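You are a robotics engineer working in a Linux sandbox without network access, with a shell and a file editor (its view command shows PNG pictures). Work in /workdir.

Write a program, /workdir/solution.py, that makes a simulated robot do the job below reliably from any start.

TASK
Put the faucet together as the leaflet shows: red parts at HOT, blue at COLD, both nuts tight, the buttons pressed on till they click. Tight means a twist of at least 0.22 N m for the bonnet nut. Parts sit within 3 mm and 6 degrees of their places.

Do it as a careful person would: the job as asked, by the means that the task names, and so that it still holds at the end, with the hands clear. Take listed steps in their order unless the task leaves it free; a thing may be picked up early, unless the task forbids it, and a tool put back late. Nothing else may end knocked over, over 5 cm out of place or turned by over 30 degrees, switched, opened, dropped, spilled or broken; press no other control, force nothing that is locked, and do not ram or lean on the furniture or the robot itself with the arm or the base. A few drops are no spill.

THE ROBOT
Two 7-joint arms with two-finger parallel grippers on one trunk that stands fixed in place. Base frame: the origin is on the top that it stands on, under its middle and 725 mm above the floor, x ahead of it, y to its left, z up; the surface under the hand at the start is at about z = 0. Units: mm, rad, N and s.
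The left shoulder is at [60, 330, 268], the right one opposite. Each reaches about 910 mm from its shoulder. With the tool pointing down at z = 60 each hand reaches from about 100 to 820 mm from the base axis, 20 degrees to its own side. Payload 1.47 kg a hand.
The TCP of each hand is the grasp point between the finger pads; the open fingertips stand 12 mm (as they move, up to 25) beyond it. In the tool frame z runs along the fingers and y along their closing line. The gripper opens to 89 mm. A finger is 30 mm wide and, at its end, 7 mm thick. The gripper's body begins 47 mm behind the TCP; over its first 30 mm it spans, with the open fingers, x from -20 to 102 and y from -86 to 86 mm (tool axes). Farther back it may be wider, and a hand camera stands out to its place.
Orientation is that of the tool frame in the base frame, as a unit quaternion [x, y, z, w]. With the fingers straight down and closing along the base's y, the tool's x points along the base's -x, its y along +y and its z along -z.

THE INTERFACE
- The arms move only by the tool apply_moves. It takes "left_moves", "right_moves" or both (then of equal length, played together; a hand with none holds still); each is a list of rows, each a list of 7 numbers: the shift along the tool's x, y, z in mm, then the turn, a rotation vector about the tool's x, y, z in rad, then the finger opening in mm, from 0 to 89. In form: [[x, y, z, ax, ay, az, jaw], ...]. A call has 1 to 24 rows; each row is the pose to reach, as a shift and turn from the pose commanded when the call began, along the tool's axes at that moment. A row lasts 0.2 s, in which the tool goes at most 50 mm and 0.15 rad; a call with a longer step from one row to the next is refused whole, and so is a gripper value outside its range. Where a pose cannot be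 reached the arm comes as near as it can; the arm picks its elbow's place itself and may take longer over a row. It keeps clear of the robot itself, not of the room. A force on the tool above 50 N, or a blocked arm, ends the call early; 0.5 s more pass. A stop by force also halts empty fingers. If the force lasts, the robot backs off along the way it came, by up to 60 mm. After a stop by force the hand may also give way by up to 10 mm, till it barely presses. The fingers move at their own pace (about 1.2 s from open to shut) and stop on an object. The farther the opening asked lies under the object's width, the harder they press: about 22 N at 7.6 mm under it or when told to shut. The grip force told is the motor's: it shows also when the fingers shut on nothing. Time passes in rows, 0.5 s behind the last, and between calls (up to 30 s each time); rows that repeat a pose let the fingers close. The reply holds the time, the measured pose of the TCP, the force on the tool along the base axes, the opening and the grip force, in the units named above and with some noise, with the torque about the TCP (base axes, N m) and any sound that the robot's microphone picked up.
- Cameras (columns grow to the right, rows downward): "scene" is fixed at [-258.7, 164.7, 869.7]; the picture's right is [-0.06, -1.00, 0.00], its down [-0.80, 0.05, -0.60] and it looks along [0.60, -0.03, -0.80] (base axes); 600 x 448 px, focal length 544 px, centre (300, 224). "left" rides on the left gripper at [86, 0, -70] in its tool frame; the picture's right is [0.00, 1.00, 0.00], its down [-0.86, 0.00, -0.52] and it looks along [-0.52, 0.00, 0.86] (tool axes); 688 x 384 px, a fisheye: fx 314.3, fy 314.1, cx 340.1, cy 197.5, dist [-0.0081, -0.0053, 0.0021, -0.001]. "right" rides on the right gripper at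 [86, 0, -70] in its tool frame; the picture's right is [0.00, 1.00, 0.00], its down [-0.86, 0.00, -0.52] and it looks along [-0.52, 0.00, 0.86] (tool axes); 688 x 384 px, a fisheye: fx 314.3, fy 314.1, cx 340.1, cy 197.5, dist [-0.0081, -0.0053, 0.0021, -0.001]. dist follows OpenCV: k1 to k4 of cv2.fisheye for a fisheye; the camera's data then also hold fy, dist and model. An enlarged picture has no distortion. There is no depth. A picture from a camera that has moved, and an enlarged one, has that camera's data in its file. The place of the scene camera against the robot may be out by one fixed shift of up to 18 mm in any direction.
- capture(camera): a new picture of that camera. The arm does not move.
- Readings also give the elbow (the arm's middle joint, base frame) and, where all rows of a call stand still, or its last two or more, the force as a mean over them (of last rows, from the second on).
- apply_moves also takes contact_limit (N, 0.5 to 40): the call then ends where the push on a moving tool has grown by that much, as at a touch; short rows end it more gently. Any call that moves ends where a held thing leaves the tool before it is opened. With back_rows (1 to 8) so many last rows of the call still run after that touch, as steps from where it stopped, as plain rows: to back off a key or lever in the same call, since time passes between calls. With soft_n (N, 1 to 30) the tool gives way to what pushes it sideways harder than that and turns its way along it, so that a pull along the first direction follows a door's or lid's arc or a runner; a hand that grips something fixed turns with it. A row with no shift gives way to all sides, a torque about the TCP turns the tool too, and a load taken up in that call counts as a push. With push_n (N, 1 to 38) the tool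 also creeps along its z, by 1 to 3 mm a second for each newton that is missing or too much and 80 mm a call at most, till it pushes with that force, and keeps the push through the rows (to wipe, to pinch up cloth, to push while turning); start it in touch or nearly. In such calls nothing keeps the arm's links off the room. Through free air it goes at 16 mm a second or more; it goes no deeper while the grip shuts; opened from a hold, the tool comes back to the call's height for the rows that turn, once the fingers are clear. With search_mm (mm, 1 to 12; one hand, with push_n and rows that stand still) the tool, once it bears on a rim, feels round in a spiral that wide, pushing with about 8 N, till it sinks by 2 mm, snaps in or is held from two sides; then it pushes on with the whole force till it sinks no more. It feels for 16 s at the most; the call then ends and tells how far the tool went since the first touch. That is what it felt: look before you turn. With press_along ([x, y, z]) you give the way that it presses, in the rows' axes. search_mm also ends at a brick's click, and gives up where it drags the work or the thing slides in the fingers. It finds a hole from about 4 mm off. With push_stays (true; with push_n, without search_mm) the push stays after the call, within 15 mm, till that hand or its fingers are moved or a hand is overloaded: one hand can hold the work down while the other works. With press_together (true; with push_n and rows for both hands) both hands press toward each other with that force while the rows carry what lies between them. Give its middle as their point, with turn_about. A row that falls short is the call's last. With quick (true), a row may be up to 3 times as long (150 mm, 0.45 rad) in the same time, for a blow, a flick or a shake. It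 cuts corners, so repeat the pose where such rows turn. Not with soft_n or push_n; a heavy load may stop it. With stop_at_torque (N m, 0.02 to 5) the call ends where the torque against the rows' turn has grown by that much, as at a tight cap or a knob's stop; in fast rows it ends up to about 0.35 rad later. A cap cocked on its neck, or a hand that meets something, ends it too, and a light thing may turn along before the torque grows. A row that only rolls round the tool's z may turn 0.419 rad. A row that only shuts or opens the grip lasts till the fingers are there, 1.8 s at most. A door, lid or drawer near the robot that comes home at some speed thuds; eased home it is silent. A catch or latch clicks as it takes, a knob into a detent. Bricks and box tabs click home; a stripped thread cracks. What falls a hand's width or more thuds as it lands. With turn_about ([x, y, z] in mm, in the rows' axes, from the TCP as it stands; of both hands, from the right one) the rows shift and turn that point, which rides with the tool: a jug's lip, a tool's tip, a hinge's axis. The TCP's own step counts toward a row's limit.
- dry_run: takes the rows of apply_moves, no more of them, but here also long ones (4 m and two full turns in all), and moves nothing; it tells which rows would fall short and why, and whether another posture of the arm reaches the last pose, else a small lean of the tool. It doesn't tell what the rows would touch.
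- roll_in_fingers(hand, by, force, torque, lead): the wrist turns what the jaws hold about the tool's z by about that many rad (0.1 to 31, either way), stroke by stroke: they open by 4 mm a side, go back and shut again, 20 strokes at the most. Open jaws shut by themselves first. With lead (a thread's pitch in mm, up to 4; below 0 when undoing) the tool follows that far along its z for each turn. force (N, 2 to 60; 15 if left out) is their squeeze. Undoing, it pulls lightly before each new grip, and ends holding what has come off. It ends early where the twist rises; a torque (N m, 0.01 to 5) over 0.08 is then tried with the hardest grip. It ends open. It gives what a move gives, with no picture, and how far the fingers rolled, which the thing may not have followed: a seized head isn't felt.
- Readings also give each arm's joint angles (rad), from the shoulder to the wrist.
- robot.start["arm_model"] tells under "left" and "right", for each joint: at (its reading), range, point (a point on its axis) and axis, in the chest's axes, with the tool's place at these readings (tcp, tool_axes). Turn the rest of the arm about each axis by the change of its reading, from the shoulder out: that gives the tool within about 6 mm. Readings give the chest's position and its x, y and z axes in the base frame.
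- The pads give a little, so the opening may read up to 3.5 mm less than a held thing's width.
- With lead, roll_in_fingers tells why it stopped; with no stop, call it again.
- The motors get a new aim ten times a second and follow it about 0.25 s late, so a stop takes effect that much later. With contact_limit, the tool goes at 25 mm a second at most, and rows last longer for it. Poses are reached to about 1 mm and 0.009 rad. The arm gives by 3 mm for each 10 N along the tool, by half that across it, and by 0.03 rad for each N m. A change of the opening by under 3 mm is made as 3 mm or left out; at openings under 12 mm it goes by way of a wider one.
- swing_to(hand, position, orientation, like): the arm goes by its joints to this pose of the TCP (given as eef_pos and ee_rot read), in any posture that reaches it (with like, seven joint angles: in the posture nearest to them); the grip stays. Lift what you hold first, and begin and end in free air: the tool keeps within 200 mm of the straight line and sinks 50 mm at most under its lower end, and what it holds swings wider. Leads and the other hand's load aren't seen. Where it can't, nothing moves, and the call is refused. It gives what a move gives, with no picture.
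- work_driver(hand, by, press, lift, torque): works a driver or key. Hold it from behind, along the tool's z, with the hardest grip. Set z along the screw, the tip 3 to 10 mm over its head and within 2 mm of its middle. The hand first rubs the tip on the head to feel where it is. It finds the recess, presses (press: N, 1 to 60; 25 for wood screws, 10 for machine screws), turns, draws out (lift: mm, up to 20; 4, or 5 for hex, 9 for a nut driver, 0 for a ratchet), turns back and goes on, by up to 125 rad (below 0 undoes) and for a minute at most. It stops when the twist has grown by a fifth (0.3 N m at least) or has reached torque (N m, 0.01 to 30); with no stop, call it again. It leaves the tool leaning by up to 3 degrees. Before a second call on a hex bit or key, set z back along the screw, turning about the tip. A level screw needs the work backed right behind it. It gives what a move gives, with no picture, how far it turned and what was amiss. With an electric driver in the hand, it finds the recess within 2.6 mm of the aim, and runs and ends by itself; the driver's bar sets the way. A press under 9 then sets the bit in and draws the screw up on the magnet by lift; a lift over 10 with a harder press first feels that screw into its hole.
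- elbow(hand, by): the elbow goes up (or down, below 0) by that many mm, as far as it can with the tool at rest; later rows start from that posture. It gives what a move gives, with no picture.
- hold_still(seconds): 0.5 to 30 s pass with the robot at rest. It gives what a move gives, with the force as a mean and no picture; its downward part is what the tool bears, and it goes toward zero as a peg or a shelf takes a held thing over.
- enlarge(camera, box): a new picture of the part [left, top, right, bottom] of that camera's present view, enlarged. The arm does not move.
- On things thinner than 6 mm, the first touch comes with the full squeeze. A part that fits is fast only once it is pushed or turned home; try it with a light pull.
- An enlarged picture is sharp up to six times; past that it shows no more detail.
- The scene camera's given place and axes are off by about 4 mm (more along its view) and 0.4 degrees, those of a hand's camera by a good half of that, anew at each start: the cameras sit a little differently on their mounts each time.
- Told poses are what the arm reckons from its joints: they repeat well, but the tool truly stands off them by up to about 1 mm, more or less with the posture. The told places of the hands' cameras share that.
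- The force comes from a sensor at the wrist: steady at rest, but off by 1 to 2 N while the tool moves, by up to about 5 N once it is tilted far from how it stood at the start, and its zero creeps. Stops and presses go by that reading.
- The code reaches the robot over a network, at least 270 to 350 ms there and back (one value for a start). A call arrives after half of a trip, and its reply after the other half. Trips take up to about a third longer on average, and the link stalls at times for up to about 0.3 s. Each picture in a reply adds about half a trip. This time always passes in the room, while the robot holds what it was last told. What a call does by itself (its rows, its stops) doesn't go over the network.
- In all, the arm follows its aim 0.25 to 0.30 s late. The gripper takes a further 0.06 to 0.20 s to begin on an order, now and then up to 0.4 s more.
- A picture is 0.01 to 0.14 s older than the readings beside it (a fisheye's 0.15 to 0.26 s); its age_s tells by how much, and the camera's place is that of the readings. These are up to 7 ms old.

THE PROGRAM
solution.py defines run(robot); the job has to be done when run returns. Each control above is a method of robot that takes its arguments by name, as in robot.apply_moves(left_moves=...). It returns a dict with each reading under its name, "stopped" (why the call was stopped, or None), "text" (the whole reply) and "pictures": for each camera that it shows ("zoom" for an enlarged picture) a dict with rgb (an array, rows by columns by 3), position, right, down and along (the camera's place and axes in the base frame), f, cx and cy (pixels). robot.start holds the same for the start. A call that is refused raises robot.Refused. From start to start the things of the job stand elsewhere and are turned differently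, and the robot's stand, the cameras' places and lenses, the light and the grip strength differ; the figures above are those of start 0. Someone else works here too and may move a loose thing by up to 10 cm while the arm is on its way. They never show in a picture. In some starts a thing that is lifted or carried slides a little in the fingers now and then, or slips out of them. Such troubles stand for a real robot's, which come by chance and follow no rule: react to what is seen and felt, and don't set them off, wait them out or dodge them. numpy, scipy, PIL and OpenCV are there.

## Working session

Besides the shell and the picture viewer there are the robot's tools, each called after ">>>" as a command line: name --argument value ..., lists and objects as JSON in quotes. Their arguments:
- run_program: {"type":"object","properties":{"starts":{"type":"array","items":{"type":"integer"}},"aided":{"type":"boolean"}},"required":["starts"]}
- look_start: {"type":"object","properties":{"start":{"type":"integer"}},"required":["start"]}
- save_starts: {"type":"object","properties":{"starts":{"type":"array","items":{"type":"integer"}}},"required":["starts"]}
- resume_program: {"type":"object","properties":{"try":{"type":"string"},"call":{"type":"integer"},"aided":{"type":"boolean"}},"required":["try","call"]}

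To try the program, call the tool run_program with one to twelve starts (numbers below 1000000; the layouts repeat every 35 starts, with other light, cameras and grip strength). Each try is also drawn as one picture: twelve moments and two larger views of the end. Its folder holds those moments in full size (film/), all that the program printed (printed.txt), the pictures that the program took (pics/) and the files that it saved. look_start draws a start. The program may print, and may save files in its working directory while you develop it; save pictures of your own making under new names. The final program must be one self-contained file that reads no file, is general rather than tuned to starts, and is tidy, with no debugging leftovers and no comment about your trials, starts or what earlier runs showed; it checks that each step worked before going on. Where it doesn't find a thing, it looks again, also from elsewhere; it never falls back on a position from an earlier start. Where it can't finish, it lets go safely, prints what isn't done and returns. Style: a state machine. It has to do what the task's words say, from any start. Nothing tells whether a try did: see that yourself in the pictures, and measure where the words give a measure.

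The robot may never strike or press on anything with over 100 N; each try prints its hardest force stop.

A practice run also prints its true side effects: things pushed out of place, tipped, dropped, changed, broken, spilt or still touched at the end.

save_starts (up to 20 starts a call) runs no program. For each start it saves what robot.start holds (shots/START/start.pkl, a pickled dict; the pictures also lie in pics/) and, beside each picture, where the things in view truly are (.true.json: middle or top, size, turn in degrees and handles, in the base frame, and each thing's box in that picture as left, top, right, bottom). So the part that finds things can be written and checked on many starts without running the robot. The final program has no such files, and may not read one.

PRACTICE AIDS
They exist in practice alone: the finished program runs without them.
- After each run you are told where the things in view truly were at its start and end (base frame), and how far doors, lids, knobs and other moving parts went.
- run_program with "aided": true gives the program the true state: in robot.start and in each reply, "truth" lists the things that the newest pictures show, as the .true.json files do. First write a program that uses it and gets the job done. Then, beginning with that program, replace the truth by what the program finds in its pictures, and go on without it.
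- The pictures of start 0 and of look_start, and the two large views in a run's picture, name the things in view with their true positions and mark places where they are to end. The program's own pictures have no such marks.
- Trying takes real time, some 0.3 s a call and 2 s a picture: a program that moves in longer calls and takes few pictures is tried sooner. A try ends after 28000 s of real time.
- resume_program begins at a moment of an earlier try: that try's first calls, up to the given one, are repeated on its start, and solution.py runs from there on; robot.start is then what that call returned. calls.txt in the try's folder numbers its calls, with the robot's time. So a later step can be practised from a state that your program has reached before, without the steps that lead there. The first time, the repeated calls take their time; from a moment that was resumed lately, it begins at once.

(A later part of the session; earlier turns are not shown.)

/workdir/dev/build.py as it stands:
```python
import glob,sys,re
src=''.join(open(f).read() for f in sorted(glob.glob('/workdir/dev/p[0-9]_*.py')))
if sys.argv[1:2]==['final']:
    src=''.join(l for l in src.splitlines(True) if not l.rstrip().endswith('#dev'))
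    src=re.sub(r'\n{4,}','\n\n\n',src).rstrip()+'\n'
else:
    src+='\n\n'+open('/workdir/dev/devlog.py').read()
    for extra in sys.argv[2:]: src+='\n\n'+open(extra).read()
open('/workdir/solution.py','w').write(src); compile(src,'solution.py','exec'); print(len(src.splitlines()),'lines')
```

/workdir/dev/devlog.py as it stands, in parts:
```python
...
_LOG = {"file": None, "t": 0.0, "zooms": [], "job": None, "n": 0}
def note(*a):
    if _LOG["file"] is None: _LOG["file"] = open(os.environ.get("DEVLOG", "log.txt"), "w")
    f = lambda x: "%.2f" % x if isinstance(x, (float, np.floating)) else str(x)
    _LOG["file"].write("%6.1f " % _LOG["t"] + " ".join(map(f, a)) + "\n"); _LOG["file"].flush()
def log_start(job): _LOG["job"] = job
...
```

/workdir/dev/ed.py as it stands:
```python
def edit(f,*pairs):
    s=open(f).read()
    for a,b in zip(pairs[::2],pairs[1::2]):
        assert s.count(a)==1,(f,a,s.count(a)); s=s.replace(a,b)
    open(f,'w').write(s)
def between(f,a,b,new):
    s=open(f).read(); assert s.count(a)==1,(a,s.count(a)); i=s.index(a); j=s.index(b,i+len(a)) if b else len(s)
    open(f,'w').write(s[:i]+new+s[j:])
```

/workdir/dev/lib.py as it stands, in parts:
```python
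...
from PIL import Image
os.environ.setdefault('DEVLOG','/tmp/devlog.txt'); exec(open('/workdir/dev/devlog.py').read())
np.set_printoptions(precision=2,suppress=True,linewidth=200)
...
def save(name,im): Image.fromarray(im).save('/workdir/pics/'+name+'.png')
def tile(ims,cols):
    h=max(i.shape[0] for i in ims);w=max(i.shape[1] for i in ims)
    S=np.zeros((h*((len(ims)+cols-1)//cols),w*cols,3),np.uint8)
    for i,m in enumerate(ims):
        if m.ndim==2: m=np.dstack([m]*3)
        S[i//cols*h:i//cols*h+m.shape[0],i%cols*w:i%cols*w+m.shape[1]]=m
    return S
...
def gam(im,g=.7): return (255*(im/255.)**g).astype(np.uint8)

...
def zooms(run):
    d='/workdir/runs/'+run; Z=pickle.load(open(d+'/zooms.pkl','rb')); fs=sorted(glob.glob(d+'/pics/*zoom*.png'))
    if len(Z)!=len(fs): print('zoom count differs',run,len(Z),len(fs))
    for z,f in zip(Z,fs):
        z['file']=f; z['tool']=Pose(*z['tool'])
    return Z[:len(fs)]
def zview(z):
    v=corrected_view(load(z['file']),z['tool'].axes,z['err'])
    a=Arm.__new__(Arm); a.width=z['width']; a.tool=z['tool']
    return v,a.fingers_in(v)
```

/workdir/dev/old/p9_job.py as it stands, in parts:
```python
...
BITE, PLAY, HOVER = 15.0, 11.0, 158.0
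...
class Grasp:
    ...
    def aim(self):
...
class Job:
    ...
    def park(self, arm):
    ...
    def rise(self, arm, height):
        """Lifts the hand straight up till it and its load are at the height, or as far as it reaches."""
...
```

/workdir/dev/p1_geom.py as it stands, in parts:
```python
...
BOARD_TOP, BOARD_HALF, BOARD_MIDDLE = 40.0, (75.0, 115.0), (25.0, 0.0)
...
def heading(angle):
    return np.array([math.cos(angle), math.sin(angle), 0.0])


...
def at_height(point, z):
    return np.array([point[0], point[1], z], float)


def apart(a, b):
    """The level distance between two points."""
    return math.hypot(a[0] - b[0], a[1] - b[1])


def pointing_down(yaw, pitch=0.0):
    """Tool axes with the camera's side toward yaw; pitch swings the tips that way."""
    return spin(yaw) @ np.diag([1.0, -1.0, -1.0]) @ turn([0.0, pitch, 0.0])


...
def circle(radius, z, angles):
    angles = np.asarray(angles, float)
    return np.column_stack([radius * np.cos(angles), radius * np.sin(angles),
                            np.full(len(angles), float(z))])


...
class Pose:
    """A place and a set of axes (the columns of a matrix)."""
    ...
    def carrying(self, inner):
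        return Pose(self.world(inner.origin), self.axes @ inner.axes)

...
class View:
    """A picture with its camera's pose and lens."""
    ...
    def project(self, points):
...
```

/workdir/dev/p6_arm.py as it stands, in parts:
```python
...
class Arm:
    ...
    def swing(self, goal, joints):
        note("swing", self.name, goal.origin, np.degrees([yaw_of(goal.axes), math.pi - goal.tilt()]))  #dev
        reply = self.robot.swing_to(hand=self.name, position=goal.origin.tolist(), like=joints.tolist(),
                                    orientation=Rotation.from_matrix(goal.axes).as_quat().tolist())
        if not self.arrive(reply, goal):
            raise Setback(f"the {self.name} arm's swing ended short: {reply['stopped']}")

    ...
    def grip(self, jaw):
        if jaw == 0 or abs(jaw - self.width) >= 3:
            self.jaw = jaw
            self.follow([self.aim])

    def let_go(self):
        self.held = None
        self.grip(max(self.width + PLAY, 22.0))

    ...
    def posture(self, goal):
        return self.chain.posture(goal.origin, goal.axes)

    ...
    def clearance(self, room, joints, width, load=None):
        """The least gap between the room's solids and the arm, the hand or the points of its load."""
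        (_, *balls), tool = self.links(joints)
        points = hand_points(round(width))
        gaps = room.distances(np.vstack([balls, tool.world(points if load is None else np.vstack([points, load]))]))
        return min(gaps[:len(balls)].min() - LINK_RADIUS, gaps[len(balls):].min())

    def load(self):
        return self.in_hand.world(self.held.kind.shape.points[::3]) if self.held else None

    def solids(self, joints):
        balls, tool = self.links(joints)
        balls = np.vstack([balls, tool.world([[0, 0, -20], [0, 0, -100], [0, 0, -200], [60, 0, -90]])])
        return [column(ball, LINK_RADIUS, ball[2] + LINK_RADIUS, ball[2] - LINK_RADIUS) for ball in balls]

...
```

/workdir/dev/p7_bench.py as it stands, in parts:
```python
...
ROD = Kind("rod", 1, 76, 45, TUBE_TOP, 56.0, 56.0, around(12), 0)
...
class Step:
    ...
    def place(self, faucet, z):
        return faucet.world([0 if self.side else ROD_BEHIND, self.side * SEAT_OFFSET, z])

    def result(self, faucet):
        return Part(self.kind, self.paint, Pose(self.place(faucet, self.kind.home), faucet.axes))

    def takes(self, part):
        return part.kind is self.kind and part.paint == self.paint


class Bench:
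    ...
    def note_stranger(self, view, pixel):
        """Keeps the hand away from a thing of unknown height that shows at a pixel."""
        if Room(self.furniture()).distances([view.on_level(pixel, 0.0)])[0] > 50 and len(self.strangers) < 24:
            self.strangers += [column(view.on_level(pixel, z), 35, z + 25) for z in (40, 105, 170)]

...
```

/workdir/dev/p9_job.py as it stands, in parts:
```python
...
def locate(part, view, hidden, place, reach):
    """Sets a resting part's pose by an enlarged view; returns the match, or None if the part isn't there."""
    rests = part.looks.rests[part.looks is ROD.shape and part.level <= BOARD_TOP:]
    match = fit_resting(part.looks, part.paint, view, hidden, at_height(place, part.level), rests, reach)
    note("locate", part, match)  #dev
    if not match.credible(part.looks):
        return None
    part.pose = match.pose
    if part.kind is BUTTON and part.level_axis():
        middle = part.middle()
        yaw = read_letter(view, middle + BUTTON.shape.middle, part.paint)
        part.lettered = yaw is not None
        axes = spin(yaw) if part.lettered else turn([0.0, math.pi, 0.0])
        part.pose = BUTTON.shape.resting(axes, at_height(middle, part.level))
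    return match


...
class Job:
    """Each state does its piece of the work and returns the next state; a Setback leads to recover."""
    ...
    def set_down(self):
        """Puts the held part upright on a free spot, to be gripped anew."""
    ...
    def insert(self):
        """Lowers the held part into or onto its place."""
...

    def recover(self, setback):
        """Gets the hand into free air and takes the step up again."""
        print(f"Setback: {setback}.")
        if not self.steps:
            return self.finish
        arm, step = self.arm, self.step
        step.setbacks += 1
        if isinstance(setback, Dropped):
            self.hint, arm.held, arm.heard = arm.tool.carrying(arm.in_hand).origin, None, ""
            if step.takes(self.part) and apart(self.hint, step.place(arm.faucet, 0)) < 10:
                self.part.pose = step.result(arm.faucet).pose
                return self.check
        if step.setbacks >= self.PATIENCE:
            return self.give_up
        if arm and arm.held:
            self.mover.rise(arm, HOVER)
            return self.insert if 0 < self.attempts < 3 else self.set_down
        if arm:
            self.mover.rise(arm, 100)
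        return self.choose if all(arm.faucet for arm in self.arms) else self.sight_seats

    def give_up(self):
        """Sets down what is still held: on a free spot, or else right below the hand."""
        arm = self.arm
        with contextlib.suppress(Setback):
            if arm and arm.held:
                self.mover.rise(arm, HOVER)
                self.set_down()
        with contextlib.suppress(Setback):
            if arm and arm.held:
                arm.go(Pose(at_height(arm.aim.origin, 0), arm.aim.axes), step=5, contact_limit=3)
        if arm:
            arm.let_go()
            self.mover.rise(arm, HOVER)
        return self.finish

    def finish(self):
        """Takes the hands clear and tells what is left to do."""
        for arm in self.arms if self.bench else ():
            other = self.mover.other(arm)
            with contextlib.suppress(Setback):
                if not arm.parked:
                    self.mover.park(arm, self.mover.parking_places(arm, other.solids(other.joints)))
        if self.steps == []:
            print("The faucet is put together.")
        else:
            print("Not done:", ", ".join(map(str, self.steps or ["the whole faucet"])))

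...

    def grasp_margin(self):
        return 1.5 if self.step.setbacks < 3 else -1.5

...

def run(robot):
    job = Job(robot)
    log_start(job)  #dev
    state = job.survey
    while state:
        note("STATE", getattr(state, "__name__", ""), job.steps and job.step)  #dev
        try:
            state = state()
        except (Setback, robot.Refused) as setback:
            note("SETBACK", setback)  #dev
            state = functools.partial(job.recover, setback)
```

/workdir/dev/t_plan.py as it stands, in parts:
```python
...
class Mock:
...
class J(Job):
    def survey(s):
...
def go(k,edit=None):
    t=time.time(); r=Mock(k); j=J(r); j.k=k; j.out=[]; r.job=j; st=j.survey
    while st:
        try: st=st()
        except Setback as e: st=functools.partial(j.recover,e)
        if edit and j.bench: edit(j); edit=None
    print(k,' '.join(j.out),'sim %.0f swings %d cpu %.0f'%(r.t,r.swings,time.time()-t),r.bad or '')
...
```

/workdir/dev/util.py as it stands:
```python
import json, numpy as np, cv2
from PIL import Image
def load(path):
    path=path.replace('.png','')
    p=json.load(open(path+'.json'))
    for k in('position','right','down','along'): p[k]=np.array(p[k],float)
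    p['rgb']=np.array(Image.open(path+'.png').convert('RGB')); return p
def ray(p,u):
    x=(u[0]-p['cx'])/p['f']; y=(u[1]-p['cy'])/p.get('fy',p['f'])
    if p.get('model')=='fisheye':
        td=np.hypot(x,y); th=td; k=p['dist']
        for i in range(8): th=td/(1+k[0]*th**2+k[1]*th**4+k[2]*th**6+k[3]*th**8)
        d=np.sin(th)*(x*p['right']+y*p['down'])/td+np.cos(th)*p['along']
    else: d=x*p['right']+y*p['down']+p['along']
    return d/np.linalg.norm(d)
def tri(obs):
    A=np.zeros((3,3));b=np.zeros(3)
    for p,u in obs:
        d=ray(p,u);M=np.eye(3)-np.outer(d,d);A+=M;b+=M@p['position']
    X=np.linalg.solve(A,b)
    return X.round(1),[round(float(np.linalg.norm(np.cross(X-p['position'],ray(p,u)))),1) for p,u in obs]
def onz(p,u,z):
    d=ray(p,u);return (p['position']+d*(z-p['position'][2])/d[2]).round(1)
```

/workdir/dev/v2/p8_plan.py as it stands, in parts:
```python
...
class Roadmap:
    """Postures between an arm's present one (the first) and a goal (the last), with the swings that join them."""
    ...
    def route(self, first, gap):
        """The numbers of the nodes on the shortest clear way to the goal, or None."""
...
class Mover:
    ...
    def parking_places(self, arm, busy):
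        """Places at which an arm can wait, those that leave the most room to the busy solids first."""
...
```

```bash
cd /workdir/runs; for k in 12 13; do d=013_start$k; head -2500 $d/log.txt > /tmp/l && mv /tmp/l $d/log.txt; head -40 $d/printed.txt > /tmp/l && mv /tmp/l $d/printed.txt; done
cd /workdir/dev
python3 - <<'E'
from ed import *
between('p9_job.py','def run(robot):',None,'''def run(robot):
    job = Job(robot)
    log_start(job)  #dev
    state = job.survey
    while state:
        note("STATE", getattr(state, "__name__", ""), job.steps and job.step)  #dev
        try:
            state = state()
        except (Setback, robot.Refused) as setback:
            note("SETBACK", setback)  #dev
            state = job.after(setback)
''')
edit('p9_job.py','''    def recover(self, setback):
        """Gets the hand into free air and takes the step up again."""
        print(f"Setback: {setback}.")
        if not self.steps:
            return self.finish
        arm, step = self.arm, self.step
        step.setbacks += 1
        if isinstance(setback, Dropped):
            self.hint, arm.held, arm.heard = arm.tool.carrying(arm.in_hand).origin, None, ""
            if step.takes(self.part) and apart(self.hint, step.place(arm.faucet, 0)) < 10:
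                self.part.pose = step.result(arm.faucet).pose
                return self.check
        if step.setbacks >= self.PATIENCE:
            return self.give_up
        if arm and arm.held:''','''    def after(self, setback):
        """The state that follows a setback."""
        print(f"Setback: {setback}.")
        if not self.steps:
            return self.finish
        arm, step = self.arm, self.step
        step.setbacks += 1
        if isinstance(setback, Dropped):
            self.hint, arm.held, arm.heard = arm.tool.carrying(arm.in_hand).origin, None, ""
            if step.takes(self.part) and apart(self.hint, step.place(arm.faucet, 0)) < 10:
                self.part.pose = step.result(arm.faucet).pose
                return self.check
        return self.recover if step.setbacks < self.PATIENCE else self.give_up

    def recover(self):
        """Gets the hand into free air and takes the step up again."""
        arm = self.arm
        if arm and arm.held:''')
between('p9_job.py','    def give_up(self):','        if self.steps == []:','''    def give_up(self):
        """Sets down what is still held: on a free spot, or else right below the hand."""
        arm = self.arm
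        if arm and arm.held:
            with self.whatever_happens():
                self.mover.rise(arm, HOVER)
                self.set_down()
        if arm and arm.held:
            with self.whatever_happens():
                arm.go(Pose(at_height(arm.aim.origin, 0), arm.aim.axes), step=5, contact_limit=3)
            with self.whatever_happens():
                arm.let_go()
        return self.finish

    def finish(self):
        """Takes the hands clear and tells what is left to do."""
        for arm in self.arms if self.bench else ():
            other = self.mover.other(arm)
            with self.whatever_happens():
                if not arm.parked:
                    self.mover.rise(arm, HOVER)
                    self.mover.park(arm, self.mover.parking_places(arm, other.solids(other.joints)))
''')
edit('p9_job.py','''    def grasp_margin(self):''','''    def whatever_happens(self):
        return contextlib.suppress(Setback, self.robot.Refused)

    def grasp_margin(self):''',
'''rests = part.looks.rests[part.looks is ROD.shape and part.level <= BOARD_TOP:]''','''rests = part.looks.rests[1:] if part.looks is ROD.shape and part.level <= BOARD_TOP else part.looks.rests''')
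edit('p6_arm.py','self.grip(max(self.width + PLAY, 22.0))','self.grip(float(np.clip(self.width + PLAY, 22, 89)))')
edit('t_plan.py','st=functools.partial(j.recover,e)','st=j.after(e)')
edit('devlog.py','def note(*a):\n','''_T0 = time.time()
def note(*a):
    _LOG["lines"] = _LOG.get("lines", 0) + 1
    if "DEVLOG" not in os.environ and (time.time() - _T0 > 2700 or _LOG["lines"] > 30000): raise SystemExit("watchdog")
''')
E
grep -v '   ->' /workdir/runs/013_start10/log.txt | awk '$1>105 && $1<135' | cut -c1-200 | head -30;  grep -v '   ->' /workdir/runs/013_start12/log.txt | grep -v 'locate\|found\|letter\|zoom' | head -30 | cut -c1-160
```

```text
 106.0 move left [ 373.5  -118.4   210.22] 22.00 {}
 107.8 TRUTH expected [ 374.55 -118.6    90.7 ] yaw 135.1 [('red cartridge', [374.0, -120.0, 91.0], 135.0, 0)]
 107.8 move left [ 373.5  -118.4   210.22] 0 {}
 109.8 move left [ 374.55 -118.6   209.5 ] 0 {}
 110.9 move left [ 374.55 -118.6   145.5 ] 0 {'contact_limit': 3}
 115.3 check red cartridge felt -0.20
 115.3 move left [ 374.6  -119.1   212.37] 0 {}
 116.9 STATE choose blue cartridge at COLD
 116.9 grasp ('left', 'blue cartridge', array([319.31, -54.11,  70.  ]), array([261.86,   0.  ]), 0, 5.0)
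 116.9 STATE pick blue cartridge at COLD
 116.9 move left [ 374.6  -119.1   212.37] 22.00 {}
 118.6 swing left [319.31 -54.11 136.  ] [261.86   0.  ]
 120.8 zoom 29 left [319.31 -54.11  34.5 ]
 120.8 locate blue cartridge [[331.1 -84.7  10. ] tilt 81 yaw 98.6 sup 0.24 fill 0.58 alone -0.15]
 120.8 SETBACK the blue cartridge is no longer where it was
 120.8 STATE  blue cartridge at COLD
 120.8 STATE choose blue cartridge at COLD
 120.8 STATE search blue cartridge at COLD
 120.8 swing left [300.05 -25.21 235.11] [-56.04  31.2 ]
 123.8 move left [300.05 -25.21 235.11] 89 {}
 125.9 zoom 30 left [320.16 -50.62  10.  ]
 125.9 locate blue cartridge [[319.1 -51.2   0. ] tilt 0 yaw 80.7 sup 1.00 fill 0.82 alone 0.99]
 125.9 locate blue button [[318.9 -50.8  -0. ] tilt 0 yaw 0.0 sup 0.97 fill 0.85 alone -1.00]
 125.9 found blue cartridge [319.07 -51.22  34.5 ] 0 517
 125.9 zoom 31 left [148.66  39.49  34.  ]
 125.9 locate nut [[132.2  48.4  38.3] tilt 180 yaw 180.0 sup 0.08 fill -0.41 alone 0.98]
 125.9 STATE choose blue cartridge at COLD
 125.9 grasp ('left', 'blue cartridge', array([319.07, -51.22,  70.  ]), array([260.69,   0.  ]), 0, 5.0)
 125.9 STATE pick blue cartridge at COLD
 125.9 move left [300.05 -25.21 235.11] 22.00 {}
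   0.0 STATE survey None
   0.0 swing right [ 366.27 -169.83  435.03] [180.   31.2]
   1.9 swing left [366.19 170.87 435.4 ] [180.   31.2]
   3.9 survey [400.  28.   0.] 268.00 -1 [ 176. -104.    0.] [396. 332.   0.]
   3.9 stranger [-92.54 322.85  40.  ] 2941.73
   3.9 STATE sight_seats red cartridge at HOT
   3.9 swing right [ 162.61 -612.11  420.  ] [-70.   0.]
  19.9 swing left [400.  28. 230.] [93.41  0.  ]
  26.7 bore 10.73 0.71
  26.7 bore 10.74 0.68
  26.7 swing left [400.  28. 190.] [3.41 0.  ]
  30.1 bore 10.13 0.74
  30.1 bore 10.55 1.00
  30.1 swing left [400.  28. 230.] [-86.59   0.  ]
  33.5 bore 10.56 0.84
  33.5 bore 10.63 0.81
  33.5 swing left [400.  28. 190.] [183.41   0.  ]
  36.9 bore 10.51 1.00
  36.9 bore 10.08 0.74
  36.9 calibrate [-2.21 -0.05 -1.15] [ 0.65 11.91 -0.15] [400.33  28.77] 270.14 [ 0.02 -0.04  0.03  0.04 -0.1   0.23 -0.06  0.03 -0.04 -0.18  0.01 -0.25  0.    
  36.9 swing right [400.33  28.77 230.  ] [-88.47   0.  ]
  36.9 swing right [ 473.62 -257.27  460.  ] [-57.42   0.  ]
  41.5 swing right [400.33  28.77 230.  ] [-88.47   0.  ]
  41.5 swing right [ 591.8  -236.43  300.  ] [-57.42   0.  ]
  43.4 swing right [400.33  28.77 230.  ] [-88.47   0.  ]
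  43.4 swing right [400.33  28.77 230.  ] [-88.47   0.  ]
  43.4 swing right [ 591.8  -236.43  300.  ] [268.69   0.  ]
  46.5 swing right [400.33  28.77 230.  ] [-88.47   0.  ]
  46.5 swing right [ 473.62 -257.27  460.  ] [268.69   0.  ]
  49.2 swing right [400.33  28.77 230.  ] [-88.47   0.  ]
```

```bash
cd /workdir/dev; export OMP_NUM_THREADS=1; cat > /tmp/d.py <<'E'
import sys; sys.path.insert(0,'/workdir/dev')
from t_plan import *
k=12
r=Mock(k); j=J(r); j.k=k; j.out=[]; r.job=j; j.survey()
print(j.bench.faucet.origin,j.bench.leaflet.origin,math.degrees(j.bench.leaflet.yaw),j.bench.back)
fs=sorted(glob.glob('/workdir/runs/013_start12/pics/*left.png')); print(fs)
v=View(load(fs[-1])); px=v.project(np.array([-92.54,322.85,40])); j.bench.note_stranger(v,px); print(px,[s.frame.origin for s in j.bench.strangers])
L,R=j.arms; t=Pose([400,28,190],pointing_down(math.radians(183.4))); L.swing(t,L.posture(t)); t=Pose([162,-612,420],pointing_down(math.radians(-70))); R.swing(t,R.posture(t))
room=j.mover.room()
for yaw in np.radians([70, 50, 30, 10, -10, -25, 100]):
    place = Pose(at_height(L.chain.shoulder + 300 * heading(yaw), 420), pointing_down(yaw)); print(yaw,L.clearance(room,L.posture(place),89))
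im=v.rgb.copy(); cv2.circle(im,tuple(px.astype(int).tolist()),20,(0,255,0),1); save('a',im)
t=Pose([400,28,230],pointing_down(math.radians(-88)))
pl=j.mover.parking_places(L,R.solids(R.posture(t))); print([p.origin for p in pl])
for p in pl:
    rm=Roadmap(L,j.mover.room(extra=R.solids(R.joints)),p); print([e[2] for e in rm.ends],rm.route(0,20),rm.route(0,6))
E
timeout 200 python3 -u /tmp/d.py; grep -n 'survey\|calibr' /workdir/runs/013_start12/log.txt | cut -c1-120
```

```text
[400.  28.   0.] [396. 332.   0.] 269.50000000000006 -405.6393044317898
['/workdir/runs/013_start12/pics/000_left.png', '/workdir/runs/013_start12/pics/003_left.png']
[417.85 -18.  ] [array([-92.54, 322.85,   0.  ]), array([-37.72, 303.01,   0.  ]), array([ 17.09, 283.17,   0.  ])]
1.2217304763960306 -280.50793
0.8726646259971648 -221.18188
0.5235987755982988 -121.31708
0.17453292519943295 -32.6839
-0.17453292519943295 3.5628662
-0.4363323129985824 -20.274902
1.7453292519943295 -289.16156
[array([355.44, 277.71, 420.  ])]
[np.float32(54.971687), np.float32(3.5628662)] None [0, 18, 32]
3:   0.0 STATE survey None
8:   3.9 survey [400.  28.   0.] 268.00 -1 [ 176. -104.    0.] [396. 332.   0.]
68:  36.9 calibrate [-2.21 -0.05 -1.15] [ 0.65 11.91 -0.15] [400.33  28.77] 270.14 [ 0.02 -0.04  0.03  0.04 -0.1   0.23 
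```

View /workdir/pics/a.png

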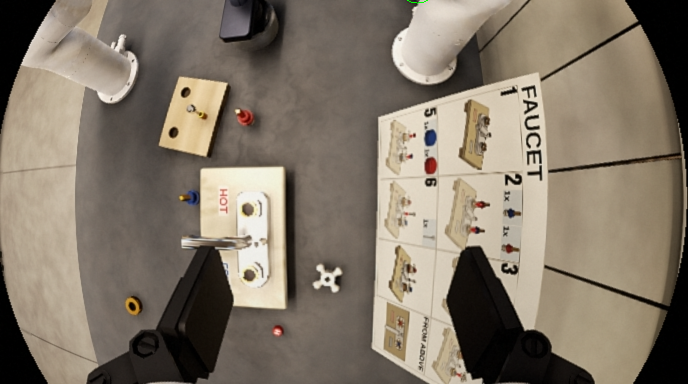

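```bash
cd /workdir/runs; f() { grep -v '   ->' $1/log.txt | awk -v a=$2 -v b=$3 '$1>=a && $1<=b' | cut -c1-170 | head -$4; echo; }; f 013_start5 119 160 28; f 013_start13 100 165 60 | grep -v 'zoom\|STATE\|TRUTH'
```

```text
 121.8 move left [ 213.82 -217.4    70.  ] 0 {}
 123.3 zoom 35 left [ 213.68 -217.58   34.2 ]
 123.3 gripped 0.97 [ 0.17  0.51 -0.  ]
 123.3 move left [ 213.82 -217.4   136.  ] 0 {}
 125.7 move left [ 213.82 -217.4   258.41] 0 {}
 127.7 SETBACK the blue cartridge left the fingers
 127.7 STATE  blue cartridge at COLD
 127.7 STATE choose blue cartridge at COLD
 127.7 STATE search blue cartridge at COLD
 127.7 swing left [331.79 203.01 420.  ] [-25.   0.]
 129.8 swing right [ 206.12 -256.33  234.86] [80.92 31.2 ]
 129.8 swing right [ 206.12 -256.33  310.  ] [80.92 31.2 ]
 133.4 swing right [ 206.12 -256.33  234.86] [80.92 31.2 ]
 133.4 swing right [ 206.12 -256.33  430.  ] [80.92 31.2 ]
 135.3 swing right [ 206.12 -256.33  234.86] [80.92 31.2 ]
 135.3 swing left [355.34 277.71 420.  ] [-10.   0.]
 137.1 swing right [ 206.12 -256.33  234.86] [80.92 31.2 ]
 137.1 swing right [ 206.12 -256.33  310.  ] [80.92 31.2 ]
 139.1 swing right [ 206.12 -256.33  234.86] [80.92 31.2 ]
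 139.1 swing right [ 206.12 -256.33  430.  ] [80.92 31.2 ]
 141.0 swing right [ 206.12 -256.33  234.86] [80.92 31.2 ]
 141.0 swing right [ 206.12 -256.33  234.86] [80.92 31.2 ]
 141.0 swing right [ 206.12 -256.33  310.  ] [80.92 31.2 ]
 149.6 swing right [ 206.12 -256.33  234.86] [80.92 31.2 ]
 149.6 swing right [ 206.12 -256.33  430.  ] [80.92 31.2 ]
 151.6 swing right [ 206.12 -256.33  234.86] [80.92 31.2 ]
 151.6 SETBACK there is no clear way for the right arm
 151.6 STATE  blue cartridge at COLD

 101.1 move left [409.8   85.6  210.33] 22.00 {}
 102.7 move left [409.8   85.6  210.33] 0 {}
 104.6 move left [411.91  86.39 209.5 ] 0 {}
 105.6 move left [411.91  86.39 145.5 ] 0 {'contact_limit': 3}
 109.9 check red cartridge felt -0.40
 109.9 move left [411.7  85.8 212.4] 0 {}
 111.3 grasp ('left', 'blue cartridge', array([236.79, 176.49,  70.  ]), array([255.77,   0.  ]), 0, 19.7)
 111.3 move left [411.7  85.8 212.4] 22.00 {}
 112.8 swing left [236.79 176.49 136.  ] [255.77   0.  ]
 116.6 locate blue cartridge [[238.1 178.1   0. ] tilt 0 yaw 164.8 sup 0.99 fill 0.56 alone 1.00]
 116.6 move left [238.1  178.12  70.  ] 22.00 {'contact_limit': 6}
 121.2 move left [238.1  178.12  70.  ] 0 {}
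 122.8 gripped 0.89 [ 0.06 -1.34  0.  ]
 122.8 move left [238.1  178.12 136.  ] 0 {}
 125.1 move left [238.1  178.12 258.01] 0 {}
 127.0 swing left [338.87  13.84 258.  ] [-45.04   0.07]
 128.7 SETBACK the blue cartridge left the fingers
 128.7 swing left [245.29 156.44 235.8 ] [-43.04  31.2 ]
 130.7 move left [245.29 156.44 235.8 ] 89 {}
 132.9 locate blue cartridge [[251.  122.6  19.1] tilt 102 yaw -26.1 sup 0.91 fill 0.78 alone 1.00]
 132.9 locate blue button [[238.1  97.2   9.4] tilt 90 yaw -118.5 sup 0.73 fill 0.87 alone 0.66]
 132.9 found blue cartridge [236.18  92.26  11.93] 102 350
 132.9 locate nut [[479.8 183.6  38.3] tilt 180 yaw 180.0 sup 0.27 fill -0.59 alone 0.86]
 132.9 grasp None
 132.9 SETBACK there is no way to grip the blue cartridge
 132.9 swing left [214.18 120.89 235.8 ] [-53.52  31.2 ]
 136.1 locate blue cartridge [[251.6 122.3  19.1] tilt 102 yaw -26.0 sup 0.91 fill 0.79 alone 1.00]
 136.1 locate blue button [[239.6  97.5   9.4] tilt 90 yaw -124.3 sup 0.69 fill 0.89 alone 0.52]
 136.1 found blue cartridge [236.81  92.01  11.93] 102 377
 136.1 locate nut [[336.4  -9.4  54.3] tilt 180 yaw 180.0 sup 0.18 fill -0.64 alone 0.84]
 136.1 locate nut [[495.1 185.2  14.3] tilt 180 yaw 180.0 sup 0.22 fill -0.26 alone 0.73]
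 136.1 locate nut [[478.2 180.9  38.3] tilt 180 yaw 180.0 sup 0.28 fill -0.32 alone 0.79]
 136.1 grasp None
 136.1 SETBACK there is no way to grip the blue cartridge
 136.1 swing left [214.18 120.89 235.8 ] [-53.52  31.2 ]
 140.0 locate blue cartridge [[251.5 122.3  19.1] tilt 102 yaw -26.0 sup 0.91 fill 0.80 alone 1.00]
```

```bash
cd /workdir/dev; export OMP_NUM_THREADS=1; cat > zs.py <<'E'
"""zs.py run:n run:n ... -> pics/z.png"""
from lib import *
ims=[]; cache={}
for a in sys.argv[1:]:
    run,n=a.split(':')
    if run not in cache: cache[run]={z['n']:z for z in zooms(run)}
    z=cache[run][int(n)]; v,h=zview(z); s=420 if len(sys.argv)>3 else 640
    im=cv2.resize(gam(v.rgb,.8),(s,s),interpolation=cv2.INTER_AREA); cv2.putText(im,a,(3,14),0,.5,(255,255,0),1,cv2.LINE_AA); ims.append(im)
save('z',tile(ims,min(4,len(ims)) if len(ims)!=6 else 3))
E
cd /workdir/runs; g() { grep -B$4 "$2" $1/log.txt | grep ' zoom ' | head -$3 | cut -c1-60 | tr '\n' ';'; echo; }; g 013_start3 'SETBACK the handle is no' 2 3; g 013_start6 'SETBACK the nut' 4 3; g 013_start6 'TRUTH expected . 347.86' 1 14; g 013_start8 'TRUTH expected .322.47' 1 14; grep -v '   ->' 013_start3/log.txt | awk '$1>=549 && $1<=600' | grep 'zoom\|locate\|found\|grasp\|STATE' | cut -c1-150 | head -30
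```

```text
 591.9 zoom 50 right [ 620.23 -339.99   28.01]; 607.9 zoom 57 right [ 623.85 -341.74   17.62];
 168.4 zoom 31 right [ 416.54 -313.68    7.15]; 299.7 zoom 35 right [ 414.94 -315.61    7.15]; 303.4 zoom 36 right [ 414.43 -315.24    7.15]; 308.0 zoom 37 right [ 415.07 -315.73    7.15];
 643.9 zoom 61 right [ 351.   -144.17  227.9 ];
 118.4 zoom 36 left [322.54 171.3  195.23];
 549.9 STATE  handle at COLD
 550.9 STATE choose handle at COLD
 550.9 STATE search handle at COLD
 555.3 zoom 45 right [ 912.38 -708.2    10.  ]
 555.3 locate nut [[ 884.3 -683.2   14.3] tilt 180 yaw 180.0 sup 0.01 fill -0.89 alone 1.00]
 555.3 zoom 46 right [ 736.88 -214.65   10.  ]
 555.3 locate handle [[ 737.1 -215.1   24. ] tilt 180 yaw 174.8 sup 1.00 fill 0.84 alone 1.00]
 555.3 locate nut [[ 765.  -196.2   14.3] tilt 180 yaw 180.0 sup 0.07 fill -0.91 alone 1.00]
 555.3 found handle [ 737.09 -215.12   12.  ] 180 1106
 555.3 STATE choose handle at COLD
 555.3 grasp ('right', 'handle', array([ 736.88, -217.34,   27.33]), array([264.79, -20.  ]), 0, 17.1)
 555.3 STATE pick handle at COLD
 561.3 zoom 47 right [ 737.09 -215.12   12.  ]
 561.3 locate handle [[ 735.9 -212.3   24. ] tilt 180 yaw 174.9 sup 0.98 fill 0.83 alone 1.00]
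 567.8 zoom 48 right [ 736.22 -212.35   12.5 ]
 572.1 STATE set_down handle at COLD
 572.1 zoom 49 right [ 733.92 -224.52  199.96]
 586.2 STATE choose handle at COLD
 586.2 grasp ('right', 'handle', array([ 625.98, -340.08,   33.9 ]), array([ -0.89, -25.  ]), 0, 61.8)
 586.2 STATE pick handle at COLD
 591.9 zoom 50 right [ 620.23 -339.99   28.01]
 591.9 locate handle [[ 596.5 -336.1   10.1] tilt 51 yaw -160.1 sup 0.17 fill 0.75 alone 0.62]
 591.9 STATE  handle at COLD
 593.7 STATE choose handle at COLD
 593.7 STATE search handle at COLD
 597.9 zoom 51 right [ 833.48 -681.02   10.  ]
 597.9 locate nut [[ 832.  -707.6   14.3] tilt 180 yaw 180.0 sup 0.05 fill 0.04 alone 0.69]
 597.9 zoom 52 right [ 780.6  -735.18   10.  ]
 597.9 locate nut [[ 788.7 -750.2   14.3] tilt 180 yaw 180.0 sup 0.05 fill -0.09 alone 0.80]
 597.9 zoom 53 right [ 743.01 -772.48   10.  ]
```

```bash
cd /workdir/dev; export OMP_NUM_THREADS=1; python3 zs.py 013_start10:29 013_start3:50 013_start3:57 013_start6:35 013_start6:37 013_start6:61 013_start8:35 013_start8:36; grep -v '   ->' /workdir/runs/013_start6/log.txt | awk '($1>=160 && $1<=175) || ($1>=295 && $1<=345) || ($1>=625 && $1<=655)' | grep 'locate\|grasp\|gripped\|option\|steady' | cut -c1-170
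```

```text
 161.6 grasp ('right', 'nut', array([ 416.54, -313.68,   26.13]), array([-30.,   0.]), 0, 27.7)
 168.4 locate nut [[ 414.9 -315.6   14.3] tilt 180 yaw 180.0 sup 0.56 fill 0.28 alone 1.00]
 170.3 grasp ('left', 'nut', array([ 221.99, -235.54,   26.13]), array([240.,   0.]), 0, 2.2)
 299.7 locate nut [[ 414.4 -315.2    0. ] tilt 0 yaw 0.0 sup 0.98 fill 0.86 alone 1.00]
 301.6 grasp ('right', 'nut', array([ 414.43, -315.24,   26.13]), array([-30.,   0.]), 0, 27.3)
 303.4 locate nut [[ 415.1 -315.7   14.3] tilt 180 yaw 180.0 sup 0.56 fill 0.38 alone 1.00]
 305.4 grasp ('right', 'nut', array([ 417.77, -317.29,   29.8 ]), array([-30., -20.]), 0, 24.6)
 308.0 locate nut [[ 414.3 -315.1    0. ] tilt 0 yaw 0.0 sup 0.97 fill 0.82 alone 1.00]
 310.0 grasp ('right', 'nut', array([ 414.28, -315.11,   26.13]), array([-30.,   0.]), 0, 27.1)
 311.8 locate nut [[ 414.7 -315.7    0. ] tilt 0 yaw 0.0 sup 0.95 fill 0.35 alone 1.00]
 326.9 locate nut [[ 360.6 -398.4   14.3] tilt 180 yaw 180.0 sup 0.47 fill -0.63 alone 1.00]
 326.9 locate handle [[ 370.3 -388.8   10.1] tilt 51 yaw -79.0 sup 0.30 fill 0.13 alone 0.91]
 326.9 locate nut [[ 362.4 -395.5   14.3] tilt 180 yaw 180.0 sup 0.29 fill -0.63 alone 1.00]
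 330.3 locate nut [[ 384.5 -167.    54.3] tilt 180 yaw 180.0 sup 0.07 fill -0.66 alone 0.95]
 330.3 locate nut [[ 389.1 -163.3   14.3] tilt 180 yaw 180.0 sup 0.10 fill -0.63 alone 0.93]
 330.3 locate nut [[ 356.6 -386.7   19.3] tilt 90 yaw -121.8 sup 0.46 fill 0.29 alone 0.89]
 330.3 grasp None
 333.9 locate nut [[ 360.5 -398.9   -0. ] tilt 0 yaw 0.0 sup 0.78 fill 0.66 alone 1.00]
 333.9 grasp ('right', 'nut', array([ 360.51, -398.95,   26.15]), array([-45.,   0.]), 0, 24.4)
 339.2 locate nut [[ 359.8 -398.7    0. ] tilt 0 yaw 0.0 sup 0.97 fill 0.82 alone 1.00]
 630.8 locate rod [[165.4  80.3   5. ] tilt 0 yaw 0.0 sup 0.89 fill 0.66 alone -1.00]
 636.9 gripped 0.85 [ 0.29 -0.09 -0.  ]
 643.9 steady 0.89 [-0.97 -0.03  0.  ]
 643.9    option 1.07 [[ 350.2 -143.4  187.9] tilt 0 yaw -135.0 sup 0.89 fill 0.19 alone 0.17] [-0.97 -0.03 -0.  ]
 643.9    option 1.18 [[ 350.  -143.3  188.7] tilt 1 yaw -135.0 sup 0.92 fill 0.18 alone 0.17] [-0.    0.   -0.79]
 643.9    option 1.25 [[ 344.1 -137.2  181. ] tilt 7 yaw -135.0 sup 0.82 fill 0.29 alone 0.33] [ 0.03 -0.17  7.5 ]
 643.9    option 1.25 [[ 344.1 -137.2  181. ] tilt 7 yaw -135.0 sup 0.83 fill 0.29 alone 0.32] [ 0.03 -0.17  7.53]
 643.9    option 1.24 [[ 347.1 -140.2  180.6] tilt 4 yaw -135.0 sup 0.83 fill 0.28 alone 0.30] [ 0.03 -0.1   7.5 ]
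 643.9    option 1.24 [[ 339.9 -132.8  182.2] tilt 12 yaw -135.0 sup 0.78 fill 0.30 alone 0.42] [ 0.03 -0.28  7.43]
```

View /workdir/pics/z.png

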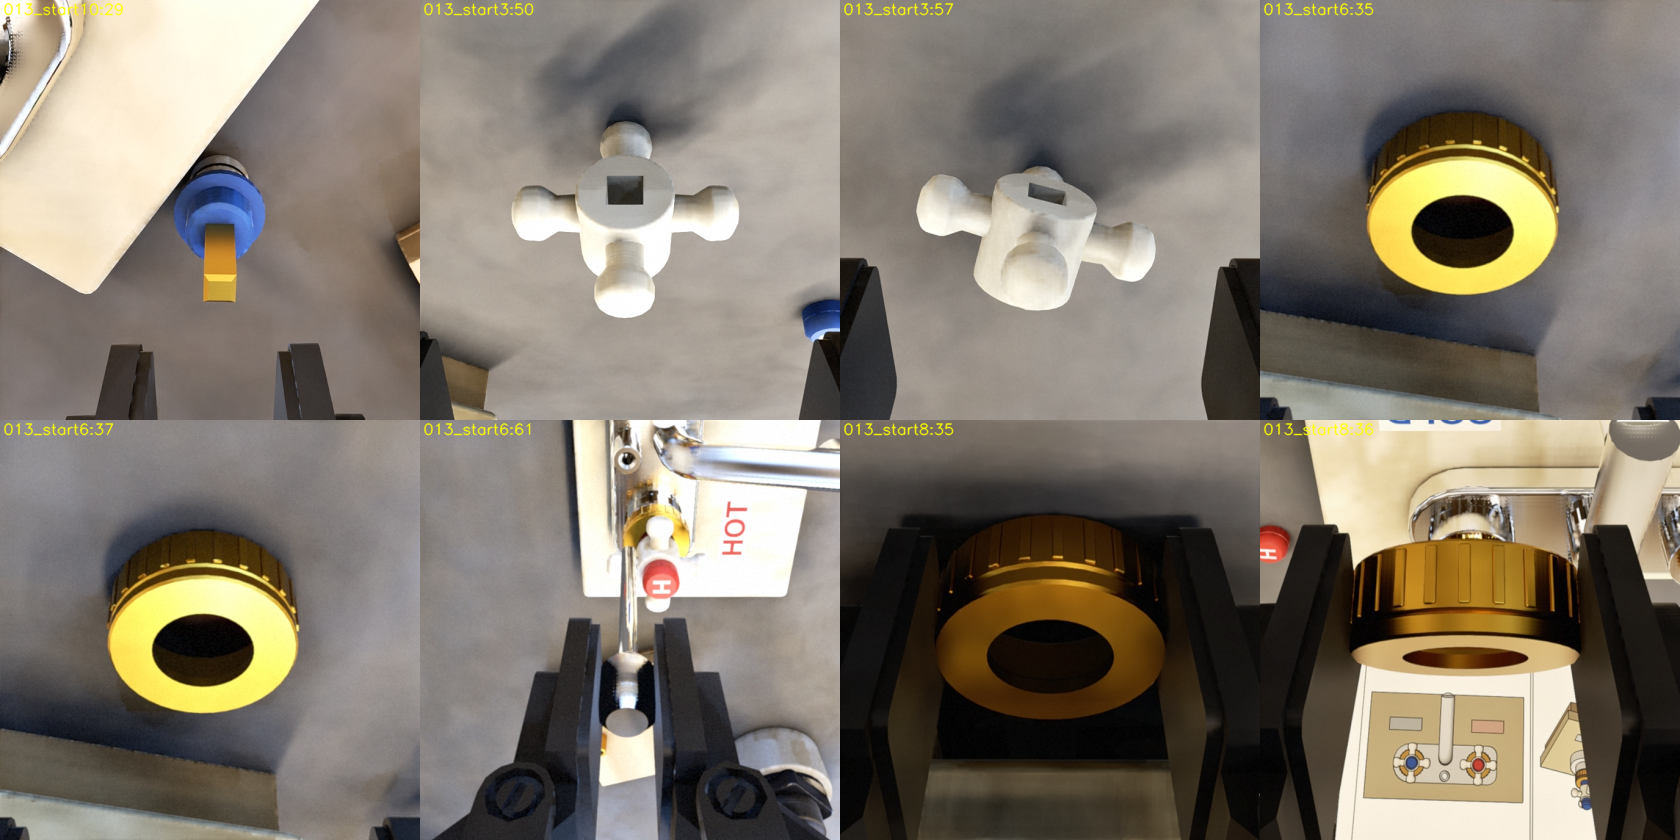

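```bash
cd /workdir/dev; wc -l p*.py devlog.py build.py
```

```text
   202 p1_geom.py
    45 p2_kin.py
   153 p3_survey.py
   353 p4_parts.py
   103 p5_room.py
   178 p6_arm.py
   197 p7_bench.py
   334 p8_plan.py
   462 p9_job.py
    27 devlog.py
     9 build.py
  2063 total
```

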